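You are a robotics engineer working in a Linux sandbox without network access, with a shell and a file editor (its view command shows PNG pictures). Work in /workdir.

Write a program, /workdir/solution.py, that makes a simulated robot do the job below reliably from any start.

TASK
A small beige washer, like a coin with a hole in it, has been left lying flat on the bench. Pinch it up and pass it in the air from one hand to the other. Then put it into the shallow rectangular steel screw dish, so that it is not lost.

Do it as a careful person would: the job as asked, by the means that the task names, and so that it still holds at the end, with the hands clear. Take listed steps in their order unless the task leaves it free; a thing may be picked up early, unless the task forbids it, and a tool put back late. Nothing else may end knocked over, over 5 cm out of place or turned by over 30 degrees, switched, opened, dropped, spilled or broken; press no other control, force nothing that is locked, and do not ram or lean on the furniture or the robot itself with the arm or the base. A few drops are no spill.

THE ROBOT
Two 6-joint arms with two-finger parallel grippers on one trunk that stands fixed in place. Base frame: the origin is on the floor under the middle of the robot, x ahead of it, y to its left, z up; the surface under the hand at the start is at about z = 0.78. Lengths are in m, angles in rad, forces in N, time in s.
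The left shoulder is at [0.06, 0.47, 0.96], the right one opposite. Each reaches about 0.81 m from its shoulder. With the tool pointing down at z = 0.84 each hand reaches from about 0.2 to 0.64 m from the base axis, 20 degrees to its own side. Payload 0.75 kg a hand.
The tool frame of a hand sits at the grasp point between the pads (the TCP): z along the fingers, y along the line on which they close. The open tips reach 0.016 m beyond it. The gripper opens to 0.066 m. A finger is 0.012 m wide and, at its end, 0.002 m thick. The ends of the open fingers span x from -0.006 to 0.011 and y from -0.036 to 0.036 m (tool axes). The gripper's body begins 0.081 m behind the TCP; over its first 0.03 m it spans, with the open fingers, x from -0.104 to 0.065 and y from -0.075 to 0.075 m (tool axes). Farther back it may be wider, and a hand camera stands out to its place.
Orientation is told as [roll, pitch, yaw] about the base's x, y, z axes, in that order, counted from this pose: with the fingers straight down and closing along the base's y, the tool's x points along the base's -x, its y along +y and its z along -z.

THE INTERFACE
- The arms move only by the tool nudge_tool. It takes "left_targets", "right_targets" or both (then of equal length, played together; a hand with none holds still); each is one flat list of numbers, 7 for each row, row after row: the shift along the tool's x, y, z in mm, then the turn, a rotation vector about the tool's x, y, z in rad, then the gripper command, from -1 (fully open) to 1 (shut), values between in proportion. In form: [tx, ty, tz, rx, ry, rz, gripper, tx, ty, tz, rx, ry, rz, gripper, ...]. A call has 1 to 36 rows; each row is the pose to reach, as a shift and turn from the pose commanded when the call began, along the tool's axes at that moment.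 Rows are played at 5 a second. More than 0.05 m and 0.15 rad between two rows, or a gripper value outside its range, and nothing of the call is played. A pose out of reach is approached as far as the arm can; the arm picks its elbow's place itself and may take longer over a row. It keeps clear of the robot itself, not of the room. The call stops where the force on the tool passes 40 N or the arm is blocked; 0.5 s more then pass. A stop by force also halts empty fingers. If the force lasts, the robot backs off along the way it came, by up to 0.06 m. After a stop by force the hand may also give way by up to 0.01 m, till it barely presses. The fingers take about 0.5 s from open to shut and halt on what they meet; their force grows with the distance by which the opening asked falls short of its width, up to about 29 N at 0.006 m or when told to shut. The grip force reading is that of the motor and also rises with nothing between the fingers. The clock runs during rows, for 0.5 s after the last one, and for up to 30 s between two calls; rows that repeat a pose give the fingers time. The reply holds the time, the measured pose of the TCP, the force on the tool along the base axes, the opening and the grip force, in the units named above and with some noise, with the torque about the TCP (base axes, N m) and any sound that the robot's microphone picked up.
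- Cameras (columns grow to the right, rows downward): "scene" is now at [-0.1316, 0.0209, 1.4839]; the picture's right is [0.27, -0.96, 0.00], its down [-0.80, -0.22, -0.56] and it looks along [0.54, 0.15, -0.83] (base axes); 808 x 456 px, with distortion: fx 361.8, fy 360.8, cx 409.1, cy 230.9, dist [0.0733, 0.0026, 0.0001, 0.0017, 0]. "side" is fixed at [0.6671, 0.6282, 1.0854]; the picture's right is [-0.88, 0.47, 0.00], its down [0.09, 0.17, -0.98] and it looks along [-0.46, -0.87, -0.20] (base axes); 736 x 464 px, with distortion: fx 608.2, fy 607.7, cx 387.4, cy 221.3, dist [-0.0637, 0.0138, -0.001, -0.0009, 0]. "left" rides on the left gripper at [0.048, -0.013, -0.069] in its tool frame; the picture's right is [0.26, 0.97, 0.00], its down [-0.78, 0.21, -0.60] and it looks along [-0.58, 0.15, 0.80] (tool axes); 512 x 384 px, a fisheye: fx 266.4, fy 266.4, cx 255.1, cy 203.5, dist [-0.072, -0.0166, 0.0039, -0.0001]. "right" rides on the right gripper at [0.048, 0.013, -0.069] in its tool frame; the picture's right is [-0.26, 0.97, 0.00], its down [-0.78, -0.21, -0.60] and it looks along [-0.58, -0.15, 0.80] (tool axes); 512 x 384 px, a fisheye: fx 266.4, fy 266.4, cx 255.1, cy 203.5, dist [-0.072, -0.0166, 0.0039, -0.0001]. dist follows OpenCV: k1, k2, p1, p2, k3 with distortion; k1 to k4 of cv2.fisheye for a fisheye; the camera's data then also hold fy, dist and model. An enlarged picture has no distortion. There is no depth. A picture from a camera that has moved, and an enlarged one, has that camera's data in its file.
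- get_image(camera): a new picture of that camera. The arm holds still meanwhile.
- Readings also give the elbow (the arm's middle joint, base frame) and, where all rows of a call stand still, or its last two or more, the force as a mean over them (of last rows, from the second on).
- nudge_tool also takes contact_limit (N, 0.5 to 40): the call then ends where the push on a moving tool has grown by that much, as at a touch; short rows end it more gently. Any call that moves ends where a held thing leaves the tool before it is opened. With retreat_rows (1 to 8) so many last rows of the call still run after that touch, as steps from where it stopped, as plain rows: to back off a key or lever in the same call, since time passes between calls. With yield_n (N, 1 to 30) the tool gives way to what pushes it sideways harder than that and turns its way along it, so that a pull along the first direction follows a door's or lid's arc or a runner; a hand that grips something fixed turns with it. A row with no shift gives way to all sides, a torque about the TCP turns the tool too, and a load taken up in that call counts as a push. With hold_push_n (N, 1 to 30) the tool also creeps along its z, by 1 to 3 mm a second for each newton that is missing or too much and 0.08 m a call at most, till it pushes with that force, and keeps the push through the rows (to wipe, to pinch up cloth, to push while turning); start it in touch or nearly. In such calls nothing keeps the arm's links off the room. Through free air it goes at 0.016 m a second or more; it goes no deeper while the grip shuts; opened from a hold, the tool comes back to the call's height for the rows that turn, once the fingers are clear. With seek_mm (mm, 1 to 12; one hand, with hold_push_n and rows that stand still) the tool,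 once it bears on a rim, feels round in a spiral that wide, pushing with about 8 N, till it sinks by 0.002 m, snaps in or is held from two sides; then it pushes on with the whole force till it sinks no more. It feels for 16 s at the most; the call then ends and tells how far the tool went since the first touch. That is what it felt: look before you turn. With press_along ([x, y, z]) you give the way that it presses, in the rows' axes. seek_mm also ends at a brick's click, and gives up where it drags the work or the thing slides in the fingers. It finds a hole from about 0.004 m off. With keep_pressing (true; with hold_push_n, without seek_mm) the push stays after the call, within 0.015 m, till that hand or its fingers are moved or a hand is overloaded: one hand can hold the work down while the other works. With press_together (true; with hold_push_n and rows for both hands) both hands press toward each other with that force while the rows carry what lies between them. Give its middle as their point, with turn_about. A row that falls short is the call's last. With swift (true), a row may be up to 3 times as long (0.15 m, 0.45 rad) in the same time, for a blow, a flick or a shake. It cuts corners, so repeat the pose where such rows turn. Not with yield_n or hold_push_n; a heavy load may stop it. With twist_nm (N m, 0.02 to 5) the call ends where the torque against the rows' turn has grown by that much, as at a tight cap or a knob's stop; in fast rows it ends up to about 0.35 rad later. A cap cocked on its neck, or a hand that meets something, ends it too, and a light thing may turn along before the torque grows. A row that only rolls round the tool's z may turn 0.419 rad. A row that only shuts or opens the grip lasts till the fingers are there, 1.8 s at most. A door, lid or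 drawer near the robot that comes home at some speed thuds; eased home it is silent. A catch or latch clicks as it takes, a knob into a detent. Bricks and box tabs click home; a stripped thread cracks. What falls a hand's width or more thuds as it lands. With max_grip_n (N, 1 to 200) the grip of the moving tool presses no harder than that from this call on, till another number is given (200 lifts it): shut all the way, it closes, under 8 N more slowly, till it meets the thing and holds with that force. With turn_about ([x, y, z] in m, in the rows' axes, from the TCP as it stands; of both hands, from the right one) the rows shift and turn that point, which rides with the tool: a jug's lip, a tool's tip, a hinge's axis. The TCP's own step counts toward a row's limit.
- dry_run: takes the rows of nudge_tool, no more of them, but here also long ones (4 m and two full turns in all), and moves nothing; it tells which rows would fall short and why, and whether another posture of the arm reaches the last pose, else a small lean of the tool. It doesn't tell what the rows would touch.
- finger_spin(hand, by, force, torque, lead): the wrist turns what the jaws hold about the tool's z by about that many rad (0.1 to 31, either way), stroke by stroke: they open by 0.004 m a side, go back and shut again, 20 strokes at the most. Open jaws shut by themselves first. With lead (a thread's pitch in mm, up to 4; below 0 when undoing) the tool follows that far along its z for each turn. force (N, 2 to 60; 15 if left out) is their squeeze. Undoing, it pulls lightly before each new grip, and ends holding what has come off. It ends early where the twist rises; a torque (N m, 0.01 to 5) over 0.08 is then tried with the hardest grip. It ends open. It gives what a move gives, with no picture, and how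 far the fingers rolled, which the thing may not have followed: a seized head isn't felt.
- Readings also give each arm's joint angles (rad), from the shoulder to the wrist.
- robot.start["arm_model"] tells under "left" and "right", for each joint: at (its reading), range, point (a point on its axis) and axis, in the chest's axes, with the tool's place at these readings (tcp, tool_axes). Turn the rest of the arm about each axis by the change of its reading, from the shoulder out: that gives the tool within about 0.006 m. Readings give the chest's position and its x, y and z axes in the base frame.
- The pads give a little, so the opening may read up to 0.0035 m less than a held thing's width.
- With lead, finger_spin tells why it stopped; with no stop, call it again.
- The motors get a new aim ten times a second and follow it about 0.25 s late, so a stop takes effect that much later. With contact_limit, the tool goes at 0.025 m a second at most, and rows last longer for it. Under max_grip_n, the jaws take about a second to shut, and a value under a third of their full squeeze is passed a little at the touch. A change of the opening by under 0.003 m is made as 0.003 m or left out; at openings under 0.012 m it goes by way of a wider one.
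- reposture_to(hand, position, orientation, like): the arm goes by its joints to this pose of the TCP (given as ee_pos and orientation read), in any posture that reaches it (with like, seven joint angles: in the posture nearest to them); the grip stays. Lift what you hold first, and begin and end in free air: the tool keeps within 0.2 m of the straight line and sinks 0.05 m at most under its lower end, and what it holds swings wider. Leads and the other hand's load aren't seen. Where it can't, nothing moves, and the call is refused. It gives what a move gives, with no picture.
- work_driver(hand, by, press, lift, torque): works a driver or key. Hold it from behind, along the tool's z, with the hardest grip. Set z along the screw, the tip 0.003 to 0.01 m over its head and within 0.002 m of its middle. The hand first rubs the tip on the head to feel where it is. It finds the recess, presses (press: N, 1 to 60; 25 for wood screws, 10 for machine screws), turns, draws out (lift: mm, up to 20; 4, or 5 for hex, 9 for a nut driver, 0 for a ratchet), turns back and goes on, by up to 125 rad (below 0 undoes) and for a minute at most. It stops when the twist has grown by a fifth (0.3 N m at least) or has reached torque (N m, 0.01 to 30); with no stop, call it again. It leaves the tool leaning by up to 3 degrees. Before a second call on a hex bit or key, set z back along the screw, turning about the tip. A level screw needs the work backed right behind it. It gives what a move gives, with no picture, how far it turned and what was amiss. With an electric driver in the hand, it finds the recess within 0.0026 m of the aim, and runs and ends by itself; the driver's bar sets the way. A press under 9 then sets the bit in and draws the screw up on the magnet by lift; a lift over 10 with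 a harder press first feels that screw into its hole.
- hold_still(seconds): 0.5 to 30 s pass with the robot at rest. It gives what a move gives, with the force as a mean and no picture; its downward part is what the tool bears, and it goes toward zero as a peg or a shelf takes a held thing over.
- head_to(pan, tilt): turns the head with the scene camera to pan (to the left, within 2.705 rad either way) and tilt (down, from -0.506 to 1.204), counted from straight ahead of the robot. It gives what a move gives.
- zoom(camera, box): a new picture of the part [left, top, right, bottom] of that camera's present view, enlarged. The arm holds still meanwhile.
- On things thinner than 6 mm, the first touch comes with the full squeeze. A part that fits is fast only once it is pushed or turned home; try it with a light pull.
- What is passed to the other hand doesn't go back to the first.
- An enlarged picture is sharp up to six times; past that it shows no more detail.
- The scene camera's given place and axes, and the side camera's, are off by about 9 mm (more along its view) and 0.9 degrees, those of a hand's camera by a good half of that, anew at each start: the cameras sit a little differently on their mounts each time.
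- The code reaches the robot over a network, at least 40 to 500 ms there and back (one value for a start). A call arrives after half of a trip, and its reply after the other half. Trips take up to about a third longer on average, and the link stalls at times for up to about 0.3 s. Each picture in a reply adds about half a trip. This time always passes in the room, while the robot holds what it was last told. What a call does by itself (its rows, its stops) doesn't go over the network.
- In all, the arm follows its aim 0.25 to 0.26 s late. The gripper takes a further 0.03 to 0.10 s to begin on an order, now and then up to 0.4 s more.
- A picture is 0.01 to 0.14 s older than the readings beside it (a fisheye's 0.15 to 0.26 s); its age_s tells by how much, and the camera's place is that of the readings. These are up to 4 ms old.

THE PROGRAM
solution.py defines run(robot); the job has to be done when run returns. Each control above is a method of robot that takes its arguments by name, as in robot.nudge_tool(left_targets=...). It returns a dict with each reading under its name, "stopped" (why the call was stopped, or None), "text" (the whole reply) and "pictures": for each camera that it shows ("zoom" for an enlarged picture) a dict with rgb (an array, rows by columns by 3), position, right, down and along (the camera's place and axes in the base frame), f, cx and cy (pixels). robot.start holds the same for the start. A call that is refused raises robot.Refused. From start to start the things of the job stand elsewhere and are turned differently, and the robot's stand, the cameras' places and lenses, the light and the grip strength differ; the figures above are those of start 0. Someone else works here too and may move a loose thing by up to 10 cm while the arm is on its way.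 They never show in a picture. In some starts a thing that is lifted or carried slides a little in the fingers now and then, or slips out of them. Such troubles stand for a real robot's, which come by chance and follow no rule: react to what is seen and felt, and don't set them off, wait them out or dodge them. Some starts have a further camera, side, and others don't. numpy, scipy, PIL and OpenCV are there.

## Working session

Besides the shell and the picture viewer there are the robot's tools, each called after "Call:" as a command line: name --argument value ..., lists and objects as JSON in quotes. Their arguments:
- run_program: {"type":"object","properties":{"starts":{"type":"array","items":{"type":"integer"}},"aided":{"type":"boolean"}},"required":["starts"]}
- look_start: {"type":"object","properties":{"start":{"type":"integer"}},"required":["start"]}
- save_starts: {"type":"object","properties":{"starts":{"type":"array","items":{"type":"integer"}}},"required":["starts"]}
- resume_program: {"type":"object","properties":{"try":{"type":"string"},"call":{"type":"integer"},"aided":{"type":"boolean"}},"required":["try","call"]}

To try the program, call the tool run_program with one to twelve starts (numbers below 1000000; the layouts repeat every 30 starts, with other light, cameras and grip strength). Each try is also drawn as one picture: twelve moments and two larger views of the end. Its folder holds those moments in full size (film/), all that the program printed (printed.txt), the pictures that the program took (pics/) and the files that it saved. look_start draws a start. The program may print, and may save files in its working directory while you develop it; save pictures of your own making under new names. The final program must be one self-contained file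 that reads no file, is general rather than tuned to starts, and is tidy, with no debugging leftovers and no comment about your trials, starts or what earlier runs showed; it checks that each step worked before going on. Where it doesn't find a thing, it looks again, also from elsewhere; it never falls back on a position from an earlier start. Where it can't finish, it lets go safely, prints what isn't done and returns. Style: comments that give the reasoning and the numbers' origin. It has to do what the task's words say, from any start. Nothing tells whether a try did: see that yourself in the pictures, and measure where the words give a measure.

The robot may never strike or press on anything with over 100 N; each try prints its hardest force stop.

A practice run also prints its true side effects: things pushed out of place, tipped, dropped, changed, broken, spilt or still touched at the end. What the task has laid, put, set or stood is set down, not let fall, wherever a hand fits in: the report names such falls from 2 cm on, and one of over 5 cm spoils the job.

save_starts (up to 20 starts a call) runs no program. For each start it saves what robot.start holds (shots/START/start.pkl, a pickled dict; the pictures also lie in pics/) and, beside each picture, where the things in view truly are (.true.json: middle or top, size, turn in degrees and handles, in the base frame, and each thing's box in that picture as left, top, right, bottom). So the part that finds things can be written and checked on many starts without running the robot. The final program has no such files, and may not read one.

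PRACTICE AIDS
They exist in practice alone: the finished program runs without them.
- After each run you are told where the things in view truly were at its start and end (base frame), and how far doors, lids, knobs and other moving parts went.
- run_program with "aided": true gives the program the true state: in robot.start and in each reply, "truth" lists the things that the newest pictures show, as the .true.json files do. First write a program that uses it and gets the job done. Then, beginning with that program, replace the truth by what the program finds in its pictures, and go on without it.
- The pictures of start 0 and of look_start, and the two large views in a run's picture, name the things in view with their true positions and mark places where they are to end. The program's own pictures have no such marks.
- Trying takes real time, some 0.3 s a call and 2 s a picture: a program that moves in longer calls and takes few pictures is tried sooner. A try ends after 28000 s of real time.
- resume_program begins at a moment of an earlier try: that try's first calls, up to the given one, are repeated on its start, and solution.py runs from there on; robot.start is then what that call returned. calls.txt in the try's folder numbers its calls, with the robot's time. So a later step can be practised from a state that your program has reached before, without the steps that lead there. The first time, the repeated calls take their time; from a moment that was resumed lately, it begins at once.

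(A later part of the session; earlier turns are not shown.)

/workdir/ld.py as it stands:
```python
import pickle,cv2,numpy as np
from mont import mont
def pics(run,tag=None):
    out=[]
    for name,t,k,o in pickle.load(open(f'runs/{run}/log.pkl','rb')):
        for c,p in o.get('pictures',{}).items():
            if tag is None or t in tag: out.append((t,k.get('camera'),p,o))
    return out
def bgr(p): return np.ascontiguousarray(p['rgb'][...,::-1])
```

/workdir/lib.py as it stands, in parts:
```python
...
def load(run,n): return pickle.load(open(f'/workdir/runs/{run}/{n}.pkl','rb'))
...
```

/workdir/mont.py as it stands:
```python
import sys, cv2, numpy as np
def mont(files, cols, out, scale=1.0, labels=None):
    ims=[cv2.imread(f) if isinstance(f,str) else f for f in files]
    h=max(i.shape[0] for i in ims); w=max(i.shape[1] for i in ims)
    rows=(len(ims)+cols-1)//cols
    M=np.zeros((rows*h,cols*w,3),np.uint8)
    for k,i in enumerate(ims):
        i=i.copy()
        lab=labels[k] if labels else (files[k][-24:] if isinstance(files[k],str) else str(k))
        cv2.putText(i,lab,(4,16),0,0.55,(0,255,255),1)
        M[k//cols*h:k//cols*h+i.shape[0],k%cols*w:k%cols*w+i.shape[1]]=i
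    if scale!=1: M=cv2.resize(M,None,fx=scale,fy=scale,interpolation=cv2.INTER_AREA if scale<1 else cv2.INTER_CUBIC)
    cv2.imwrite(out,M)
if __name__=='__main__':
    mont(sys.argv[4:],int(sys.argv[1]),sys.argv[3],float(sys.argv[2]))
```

```bash
cd /workdir && cat src/70_job.py; cat dev.py
```

```text
# --------------------------------------------------------------------------
# The job
# --------------------------------------------------------------------------

class Job:
    """Each step checks its result and raises Setback if it's wrong; `run` then goes on from what is so."""

    ATTEMPTS = 10

    def __init__(self, robot):
        self.robot = robot
        readings = dict(robot.start)
        self.hands = [Hand(robot, readings, name) for name in SIDE]
        self.obstacles = self.dish = None
        self.washer = None    # where it lies: the middle of its underside
        self.holed = True     # whether the face toward the hand that picks or holds it shows the hole
        self.held = None      # in the holding hand's tool frame: that face's middle and normal
        self.taker = None     # the hand that it has been passed to
        self.laid = False     # whether that hand has let go of it on the dish's floor
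        self.misses = []      # picks that have failed: the place and the hand's yaw

    def other(self, hand):
        return self.hands[hand is self.hands[0]]

    def holder(self):
        return next((hand for hand in self.hands if hand.holds_washer()), None)

    def travel(self, hand, goal, pace=25 * MM):
        travel(hand, goal, self.obstacles, self.other(hand), pace)

    def park(self, hand):
        """Takes a hand up and aside, out of the head's view and the other hand's way."""
        goal = hand.posture(np.array([0.25, 0.3 * SIDE[hand.name], 1.1]), FINGERS_DOWN)
        if self.obstacles is None:   # nothing is known yet, so it rises first
            position, axes = hand.pose()
            hand.move(hand.posture(np.r_[position[:2], 1.1], axes), goal, pace=40 * MM)
        elif np.abs(goal - hand.joints()).max() > 0.1:
            self.travel(hand, goal, pace=40 * MM)

    def calibrate(self, hand):
        """Measures a hand camera's mount, over different parts of the bench till that works."""
        for x, y in ((0.35, 0.06), (0.33, -0.02), (0.29, 0.12), (0.39, 0.12)):
            if hand.mount is None:
                self.travel(hand, hand.posture(np.array([x, y * SIDE[hand.name], 0.99]), FINGERS_DOWN), 40 * MM)
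                hand.measure_mount()
        if hand.mount is None:
            raise Setback(f"the {hand.name} camera doesn't make out its fingertips")

    # ---- Finding things ----

    def head_view(self):
        """The part of the bench that's in reach, enlarged: about 1 mm a pixel."""
        self.robot.head_to(pan=0.0, tilt=0.95)
        whole = View(self.robot.get_image(camera="scene")["pictures"]["scene"])
        corners = np.array([[1, 1, 0], [1, -1, 0], [-0.8, 0.9, 0], [-0.8, -0.9, 0]]) * np.r_[SEARCH_HALF_SIZE, 0]
        return View(zoom(self.robot, "scene", whole, SEARCH_MIDDLE + corners))

    def hand_views(self):
        """Views of the bench from the hands, which see behind what hides a thing from the head."""
        for hand in self.hands:
            for x, y in ((0.36, 0.0), (0.46, 0.17), (0.3, 0.22)):
                self.calibrate(hand)
                self.travel(hand, hand.posture(np.array([x, y * SIDE[hand.name], 1.04]), FINGERS_DOWN), 40 * MM)
                yield hand.look()
            self.park(hand)

    def failed_yaws(self, place):
        return [yaw for spot, yaw in self.misses if np.linalg.norm((spot - place)[:2]) < 15 * MM]

    def survey(self):
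        """Finds the dish, the washer and the obstacles, with empty hands."""
        for hand in self.hands:
            self.park(hand)
        overview = self.head_view()
        case('survey')  #dbg
        self.obstacles = Obstacles(overview)
        dishes, washers = [], []
        for view in chain([overview], self.hand_views()):
            dishes.append(find_dish(view, SEARCH_MIDDLE + DISH_HEIGHT * UP, 0.26))
            # Stains and loops of lead score up to 0.65. A place counts less for each miss there.
            washers += [(score * 0.85 ** len(self.failed_yaws(place)), place, holed)
                        for score, place, holed in washer_candidates(view)]
            self.dish = max(dishes, key=lambda dish: dish.match)
            score, self.washer, self.holed = max(washers, key=lambda washer: washer[0], default=(0, None, True))
            dbg('survey', sorted(washers, key=lambda w: -w[0])[:3], self.dish.match, self.dish.middle * 1e3, np.degrees(self.dish.angle))  #dbg
            if self.dish.match > 0.5 and score > 0.75:
                break
        self.obstacles = Obstacles(overview, self.dish, self.washer)
        if self.dish.match < 0.35 or score < 0.5:
            raise Setback(f"the {'washer' if score < 0.5 else 'dish'} isn't to be seen")

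    def sight_washer(self, hand, doubt):
        """Measures the lying washer from a hand. Its face is level, which shows the hand's true tilt."""
        found = hand.measure_washer(self.washer + WASHER_THICKNESS * UP, UP, doubt, self.holed)
        if found is None:
            raise Setback("the washer is no longer where it was")
        position, axes = hand.pose()
        righting = turn_between(found[1], UP)
        skew = hand.skew @ axes.T @ righting @ axes
        if np.linalg.norm(rotvec_of(skew)) > np.radians(12):   # twice what the readings may be off by
            raise Setback("the washer doesn't lie flat")
        hand.skew = skew
        self.washer = position + righting @ (found[0] - position) - WASHER_THICKNESS * UP

    def sight_dish(self, hand):
        """Finds the dish from a hand that is high enough to see all of it."""
        view = hand.look()
        case('dish', view.position, view.axes, self.dish.middle, self.dish.angle)  #dbg
        dish = find_dish(view, np.r_[self.dish.middle[:2], BENCH_Z + DISH_HEIGHT], 0.14, 24 * MM)
        dbg('dish', dish.match, dish.middle * 1e3, np.degrees(dish.angle))  #dbg
        if dish.match < 0.45:
            self.relocate_dish(hand)
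            raise Setback("the hand didn't see the dish where it was")
        self.dish = dish

    def confirm_dish(self, hand):
        """Makes sure, from lower down, that no one has moved the dish since it was sighted."""
        view = hand.look()
        case('dish2', view.position, view.axes, self.dish.middle, self.dish.angle)  #dbg
        same = match_dish(view, [self.dish.middle], 9 * MM, self.dish.angle + np.radians(np.arange(-6, 7, 2)))
        best = find_dish(view, self.dish.middle, 0.12)
        dbg('dish2', same.match, (same.middle - self.dish.middle) * 1e3, best.match, (best.middle - self.dish.middle) * 1e3)  #dbg
        if same.match < max(0.25, 0.85 * best.match):
            raise Setback("the dish has been moved")
        self.dish = same

    def relocate_dish(self, hand):
        """Finds the dish with the head again, once this hand is out of its view."""
        self.park(hand)
        dish = find_dish(self.head_view(), SEARCH_MIDDLE + DISH_HEIGHT * UP, 0.26)
        if dish.match > 0.35:
            self.dish = dish

    # ---- Picking up ----

    def choose_picker(self):
        """The hand that picks, and how. Before the pass, the other one should have the easier way to the dish."""
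        failed = self.failed_yaws(self.washer)
        if self.taker:
            cost, reach = choose_reach(self.taker, self.washer, self.obstacles, failed)
            if cost < 3 * TOUCHING:
                return self.taker, reach
        choices = []
        for hand in self.hands:
            cost, reach = choose_reach(hand, self.washer, self.obstacles, failed)
            choices.append((cost + 0.4 * choose_reach(self.other(hand), self.dish.floor, self.obstacles)[0], hand, reach))
        dbg('plans', [(c, h.name, r and np.degrees([r.yaw, r.lean])) for c, h, r in choices])  #dbg
        cost, hand, reach = min(choices, key=lambda choice: choice[0])
        if cost > 4 * TOUCHING:
            raise Setback("no hand can get at the washer")
        return hand, reach

    def pick_up(self):
        seen_at, yaw = self.washer, np.nan
        try:
            hand, reach = self.choose_picker()
            yaw = reach.yaw
            self.calibrate(self.other(hand))
            self.park(self.other(hand))
            self.calibrate(hand)
            self.approach(hand, reach)
            self.land(hand, reach)
            self.pinch(hand)
        except Setback:
            self.misses.append((seen_at, yaw))
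            raise

    def approach(self, hand, reach):
        """Comes down in three stages, each from a closer look, to about 20 mm above the washer."""
        hand.skew = np.eye(3)
        hand.set_opening(PICKING_OPENING)
        self.travel(hand, reach.posture(hand, self.washer, FIRST_LOOK))
        self.sight_washer(hand, 45 * MM)
        hand.move(reach.posture(hand, self.washer, 55 * MM))
        self.sight_washer(hand, 10 * MM)
        hand.move(lifted(reach.posture(hand, self.washer), 0.035))
        self.sight_washer(hand, 8 * MM)

    def land(self, hand, reach):
        """Sets the fingertips on the bench on either side of the washer."""
        for _ in range(5):
            # The last stretch is the shoulder's alone; the wrist makes up for what that would miss.
            for _ in range(4):
                landing = hand.steered(reach.foot, self.washer, [SHOULDER, ROLL, PITCH])
                off = [joint for joint in (ROLL, PITCH) if abs(landing - hand.joints())[joint] > 0.004]
                if not off:
                    break
                hand.trim(landing, off)
            # Aiming 6 mm below the bench presses the tips on it with a few newtons.
            hand.move(lifted(landing, -0.011), joints=[SHOULDER], pace=6 * MM, touching=True)
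            self.sight_washer(hand, 5 * MM)
            position, axes = hand.pose()
            miss = (self.washer - position - axes @ reach.foot) @ frame(UP, axes[:, 0])
            dbg('landed miss', miss * 1e3, 'roll', np.degrees(axes[2, 1]), 'z', self.washer[2], 'lean', np.degrees(reach.lean))  #dbg
            # Within these bounds both pads meet the rim at its widest, over half of its thickness.
            if np.all(np.abs(miss) < np.array([2.2, 3.5, 1.8]) * MM):
                return
            hand.lift(0.03)
            self.sight_washer(hand, 6 * MM)
        raise Setback("the fingertips didn't come down beside the washer")

    def pinch(self, hand):
        position, axes = hand.pose()
        # The fingers centre it between them.
        self.held = (self.washer + WASHER_THICKNESS * UP - position) @ axes * [1, 0, 1], UP @ axes
        self.laid = False
        hand.set_opening(0.0)
        hand.lift(0.1)
        dbg('lifted', hand.opening)  #dbg
        self.check_hold(hand)

    def check_hold(self, hand):
        """Makes sure that the washer is in the fingers, and measures where, in case it slid."""
        if not hand.holds_washer():
            raise Setback(f"the washer isn't in the {hand.name} hand")
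        position, axes = hand.pose()
        found = hand.measure_washer(position + axes @ self.held[0], axes @ self.held[1], 6 * MM, self.holed)
        if found:
            self.held = (found[0] - position) @ axes, found[1] @ axes

    # ---- Passing ----

    def pass_over(self, giver, taker):
        posture, axes = choose_meeting(giver, taker, *self.held, self.obstacles)
        self.park(taker)
        self.travel(giver, posture)
        self.check_hold(giver)
        position, giver_axes = giver.pose()
        normal = -giver_axes @ self.held[1]
        face = position + giver_axes @ self.held[0] + WASHER_THICKNESS * normal
        taker.skew = np.eye(3)
        taker.set_opening(TAKING_OPENING)
        face, normal = self.sight_offer(taker, face, normal, axes)
        try:
            held = self.line_up(taker, face, normal)
            taker.set_opening(0.0)
            dbg('taken', taker.opening, giver.opening)  #dbg
            if not taker.holds_washer():
                raise Setback("the taking hand didn't get hold of the washer")
        except Setback:
            taker.set_opening(TAKING_OPENING)
            self.withdraw(taker)
            raise
        self.taker, self.held, self.holed = taker, held, not self.holed
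        giver.set_opening(TAKING_OPENING)
        self.withdraw(giver)
        self.check_hold(taker)

    def sight_offer(self, taker, face, normal, axes):
        """Finds the washer's free face from the stand-off; a finger may hide it, so from several places."""
        for aside in ([15, 0, 0], [35, 0, 0], [15, 25, 0], [15, -25, 0], [-10, 0, 0]):
            self.travel(taker, taker.posture(face - axes @ (TIP + np.array(aside) * MM + [0, 0, STAND_OFF]), axes))
            found = taker.measure_washer(face, normal, 50 * MM, not self.holed)
            if found:
                return found
        raise Setback("the taking hand doesn't see the washer")

    def line_up(self, taker, face, normal):
        """Brings the open fingers round the offered washer. Returns where that will lie in them."""
        def sight(doubt):
            found = taker.measure_washer(face, normal, doubt, not self.holed)
            if found is None:
                raise Setback("the taking hand has lost sight of the washer")
            return found

        for back in (50 * MM, 28 * MM, 12 * MM):
            axes = frame(-normal, taker.pose()[1][:, 0])
            taker.move(taker.posture(face - axes @ (TIP + [0, 0, back]), axes))
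            face, normal = sight(0.2 * back + 7 * MM)
        # The waist sets the depth and the wrist the rest; the run-ups come from outside.
        point, joints = TIP - [0, 0, TAKING_DEPTH], [WAIST, ROLL, PITCH]
        levers = taker.forward(taker.joints(), point)[2][:3].T
        for _ in range(8):
            goal = taker.steered(point, face, joints)
            off = np.abs(goal - taker.joints()) * np.linalg.norm(levers, axis=1) > 0.8 * MM
            taker.trim(goal, np.nonzero(off)[0], np.copysign(1, levers @ axes[:, 2]))
            face, normal = sight(5 * MM)
            position, axes = taker.pose()
            miss = (face - position) @ axes - point
            dbg('meeting miss', miss * 1e3)  #dbg
            # The soft joints give by this much without a strain on the grip.
            if np.all(np.abs(miss) < np.array([1.4, 1.8, 1.8]) * MM):
                return (point + miss) * [1, 0, 1], normal @ axes
        raise Setback("the hands didn't line up")

    def withdraw(self, hand):
        """Draws an empty hand back along its fingers, then parks it."""
        position, axes = hand.pose()
        hand.move(hand.posture(position - axes[:, 2] * STAND_OFF, axes), pace=12 * MM)
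        self.park(hand)

    # ---- Putting down ----

    def put_down(self, hand):
        cost, reach = choose_reach(hand, self.dish.floor, self.obstacles)
        if reach is None:
            raise Setback("the dish is out of reach")
        self.travel(hand, reach.posture(hand, self.dish.floor, FIRST_LOOK))
        expected = self.dish.middle
        self.sight_dish(hand)
        if np.linalg.norm((self.dish.middle - expected)[:2]) > 35 * MM:
            raise Setback("the dish has been moved")
        self.check_hold(hand)
        # 0.05 rad up, the fingertips are about 15 mm above the rim.
        hand.move(reach.posture(hand, self.dish.floor, 60 * MM), lifted(reach.posture(hand, self.dish.floor), 0.05))
        self.confirm_dish(hand)
        if DEBUG.get('bench'): hand.move(lifted(reach.posture(hand, self.dish.floor + DEBUG['bench']), 0.05)); self.touch_down(hand); hand.set_opening(26 * MM); DEBUG['bench'] = 0; raise Setback('practice')  #dbg
        self.touch_down(hand)
        self.confirm_dish(hand)
        position, axes = hand.pose()
        foot = position + axes @ reach.foot
        dbg('down at', (foot - self.dish.floor) * 1e3, self.dish.outside(foot) * 1e3)  #dbg
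        if self.dish.outside(foot) > -18 * MM or not hand.holds_washer():
            raise Setback("the washer didn't come down well inside the dish")
        hand.set_opening(26 * MM)   # just clear of the washer, and of the rim
        self.laid = True
        hand.lift(0.1)
        self.confirm_dish(hand)
        found = hand.measure_washer(foot + WASHER_THICKNESS * UP, UP, 20 * MM, self.holed)
        dbg('in dish', found and ((found[0] - self.dish.floor) * 1e3, self.dish.outside(found[0]) * 1e3))  #dbg
        if found is None or not self.in_dish(found[0]):
            raise Setback("the washer isn't seen in the dish")

    def in_dish(self, washer):
        return self.dish.outside(washer) < -WASHER_RADIUS

    def touch_down(self, hand):
        """Lowers the fingertips in steps of about 8 mm till something bears them."""
        goal = hand.joints()
        for _ in range(14):
            goal = lifted(goal, -0.014)
            hand.move(goal, joints=[SHOULDER], pace=6 * MM, touching=True)
            if goal[SHOULDER] - hand.joints()[SHOULDER] > 0.016:   # more than friction explains
                return
        raise Setback("the fingertips met nothing on their way down")

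    # ---- The whole ----

    def attempt(self):
        """Does what is left of the job."""
        if self.holder() is None:
            self.survey()
            if self.laid and self.in_dish(self.washer):
                return
            self.pick_up()
        holder = self.holder()
        if holder is not self.taker:
            self.pass_over(holder, self.other(holder))
        self.park(self.other(self.taker))
        self.put_down(self.taker)
        self.park(self.taker)

    def give_up(self):
        """Sets the washer down, in the dish or else where it lay, and takes the hands clear."""
        for spot in ([self.dish.floor, self.washer] if self.holder() else []):
            hand = self.holder()
            with suppress(Setback):
                reach = hand and choose_reach(hand, spot, self.obstacles)[1]
                if reach:
                    self.travel(hand, reach.posture(hand, spot, 60 * MM))
                    self.touch_down(hand)
                    hand.set_opening(26 * MM)
        for hand in self.hands:
            with suppress(Setback):
                self.park(hand)

    def run(self):
        for _ in range(self.ATTEMPTS):
            try:
                self.attempt()
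            except (Setback, self.robot.Refused) as setback:
                print(f"Setback: {setback}.")
                dbg('SETBACK', setback)  #dbg
            else:
                print("Done: the washer was passed from hand to hand and lies in the dish.")
                return
        self.give_up()
        print("Not done: the washer", "was passed, but isn't known to lie in the dish." if self.taker
              else "wasn't passed from hand to hand.")


def run(robot):
    Job(robot).run()

# ---- development wrapper ----
import pickle, traceback, time
_out = []
_rob = [None]
def dbg(*a):
    with np.printoptions(precision=3 if any(isinstance(x,(list,tuple)) for x in a) else 2, suppress=True, linewidth=250, legacy='1.25'):
        _out.append('[%d] ' % len(_rob[0].log) + ' '.join('%.4g' % x if isinstance(x, (float, np.floating)) else str(x) for x in a))
_cases = []
def case(kind, *a): _cases.append((len(_rob[0].log), kind, a))
class Logged:
    def __init__(s, r): s.r = r; s.start = r.start; s.Refused = r.Refused; s.log = []
    def __getattr__(s, n):
        def f(**k):
            o = getattr(s.r, n)(**k); s.log.append((n, '', k, o)); return o
        return f
_run = run
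def run(robot):
    r = _rob[0] = Logged(robot); t = time.process_time()
    try: _run(r)
    except Exception:
        _out.append(traceback.format_exc()); print(_out[-1][-300:])
    finally:
        dbg('cpu', time.process_time() - t)
        open('dbg.txt', 'w').write('\n'.join(_out) + '\n'); pickle.dump(r.log, open('log.pkl', 'wb')); pickle.dump(_cases, open('cases.pkl', 'wb')); pickle.dump(robot.start, open('start.pkl', 'wb'))
```

```bash
cd /workdir && tail -40 solution.py | cut -c1-200; ls runs | tail -8; python3 - <<'E'
import pickle
log=pickle.load(open('runs/011_start8/log.pkl','rb'))
for i,(n,_,k,o) in enumerate(log):
    if o.get('stopped'): print(i,n,list(k),o['stopped']); print(o['text'][:900])
E
```

```text
def run(robot):
    def show(t,o): print(t,o['left_opening'],o['right_opening'],o['left_gripper_force'],o['left_ee_pos'],o['right_ee_pos'],o['stopped'])
    show('s',robot.start)
    for i in range(5):
      for w in (0,40):
        o=robot.nudge_tool(left_targets=[0,0,0,0,0,0,1-2*w/66]*3); show(w,o)
        if o['stopped']: return
010_start7
010_start8
011_start13
011_start15
011_start2
011_start8
012_start8
013_start8
48 nudge_tool ['left_targets'] stopped in row 2 (right hand): the held thing left the tool; the commanded pose is now the measured one
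clock: 96.6
left_ee_pos: [0.3504, 0.0179, 1.0601]
left_orientation: [-1.471, 0.822, 0.105]
left_wrist_force: [-2.8, 2.4, 0.5]
left_mean force: [-4.35, 6.98, 0.28]
left_torque: [-0.02, 0.04, 0.0]
left_opening: 0.0
left_gripper_force: 19.6
left_joint angles: [0.728, 0.239, 0.0, 1.909, 1.986, 0.913, 0.129]
left_elbow: [0.156, 0.3842, 1.2368]
right_ee_pos: [0.3286, -0.0151, 1.0473]
right_orientation: [-1.234, 0.707, -2.58]
right_wrist_force: [-3.6, -2.6, -1.5]
right_mean force: [-2.96, -3.5, 1.83]
right_torque: [0.0, -0.08, -0.34]
right_opening: 0.0
right_gripper_force: 19.8
right_joint angles: [0.686, 0.344, 0.0, 1.656, 1.471, 1.155, 2.04]
right_elbow: [0.1821, -0.37, 1.2219]
left joints allow a turn about the tool's z of: [3.142, -2.793]
chest position: [-0.0002, -0.0, 0.9601]
chest axes: [[1.0, 0.0, 0.0], [0.0, 1.0, 0.0], [0.0, 0.0, 1.0]]
head pan, tilt: [0.0, 0.949]
heard: thud
stopped i
```

```bash
cd /workdir && cat t_fit.py; cat show.py; cat lib.py | head -60; cat sheet.py
```

```text
from lib import *
want=sys.argv[1]; first=sys.argv[2] if len(sys.argv)>2 else '010'
for d in sorted(glob.glob('runs/*')):
    run=os.path.basename(d)
    if run<first or not os.path.exists(d+'/cases.pkl'): continue
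    L=load(run,'log'); out=[]
    for n,k,a in load(run,'cases'):
        if k=='washer' and (want=='all' or bool(a[-1])==(want=='holed')):
            v=View(picture(L,n),a[0],a[1]); f=find_washer(v,*a[2:])
            s=unit(a[2]-a[0])
            out.append('%d:%s'%(n,'%d/%d d%+.1f l%.1f a%.0f'%(*DEBUG['n'],(f[0]-a[2])@s*1e3,np.linalg.norm(np.cross(f[0]-a[2],s))*1e3,np.degrees(np.arccos(min(1,f[1]@a[3])))) if f else 'NONE%s'%(tuple(int(x) for x in DEBUG['n']),)))
    print(run,' | '.join(out))
from lib import *
ims=[];lab=[]
for spec in sys.argv[1:]:
    run,ns=spec.split(':'); ns=[int(n) for n in ns.split(',')]; L=load(run,'log')
    for n,k,a in load(run,'cases'):
        if k=='washer' and n in ns:
            v=View(picture(L,n),a[0],a[1]); f=find_washer(v,*a[2:]); ims.append(overlay(v,380)); lab.append(f"{run[-7:]} {n} {DEBUG['n'][1]} {bool(f)}")
mont(ims,4,'v/a.png',1.0,lab)
import pickle,time,sys,glob,os
VERB=[False]
def dbg(*a):
    if VERB[0]: print(*a)
def case(*a): pass
for f in sorted(glob.glob('/workdir/src/[0-9]*.py')): exec(compile(open(f).read(),f,'exec'))
from mont import mont
np.set_printoptions(linewidth=220,suppress=True,precision=2)
def load(run,n): return pickle.load(open(f'/workdir/runs/{run}/{n}.pkl','rb'))
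def picture(log,i): return list(log[i-1][3]['pictures'].values())[0]
def overlay(v,size=320):
    D=DEBUG; c=D['pose'][0]; u=v.project(c); k=int(14*MM*v.focal[0]/np.linalg.norm(c-v.position)); s=size/(2*k)
    im=cv2.getRectSubPix(np.ascontiguousarray(v.picture['rgb'][...,::-1]),(2*k,2*k),(float(u[0]),float(u[1]))); im=cv2.resize(im,(size,size))
    for rr,m in zip(D['rays'],D['mis']):
        for p,e in zip(v.project(v.position+rr),m): cv2.circle(im,tuple(int(a) for a in np.round((p-u+k)*s-0.5)),1,(0,255,0) if abs(e)<0.12e-3 else (0,0,255),-1)
    return im
def dish_overlay(v,r):
    im=np.ascontiguousarray(v.picture['rgb'][...,::-1]).copy(); A=frame(UP,heading(r[2]))
    a=np.radians(np.arange(0,360,3)); d=heading(a); lo,hi=np.zeros(len(a)),np.full(len(a),0.08)
    for _ in range(20):
        m=(lo+hi)/2; o=off_rim(d*m[:,None])>0; hi=np.where(o,m,hi); lo=np.where(o,lo,m)
    for p in v.project(r[1]+(d*lo[:,None])@A.T): cv2.circle(im,tuple(int(x) for x in np.round(np.clip(p,-9,2000))),1,(0,0,255),-1)
    return im
import sys
from ld import *
def sheet(run,sel=None,cols=5,w=320,out='v/a.png'):
    L=pickle.load(open(f'runs/{run}/log.pkl','rb')); ims=[];lab=[]
    for i,(n,t,k,o) in enumerate(L):
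        for c,p in o.get('pictures',{}).items():
            if sel and not (sel[0]<=i+1<=sel[1]): continue
            im=bgr(p); s=w/max(im.shape[:2]); ims.append(cv2.resize(im,None,fx=s,fy=s,interpolation=cv2.INTER_AREA)); lab.append(f"{i+1} {k['camera']}")
    mont(ims,cols,out,1.0,lab)
if __name__=='__main__':
    a=sys.argv; sheet(a[1],(int(a[2]),int(a[3])) if len(a)>3 else None,int(a[4]) if len(a)>4 else 5,int(a[5]) if len(a)>5 else 320,a[6] if len(a)>6 else 'v/a.png')
```

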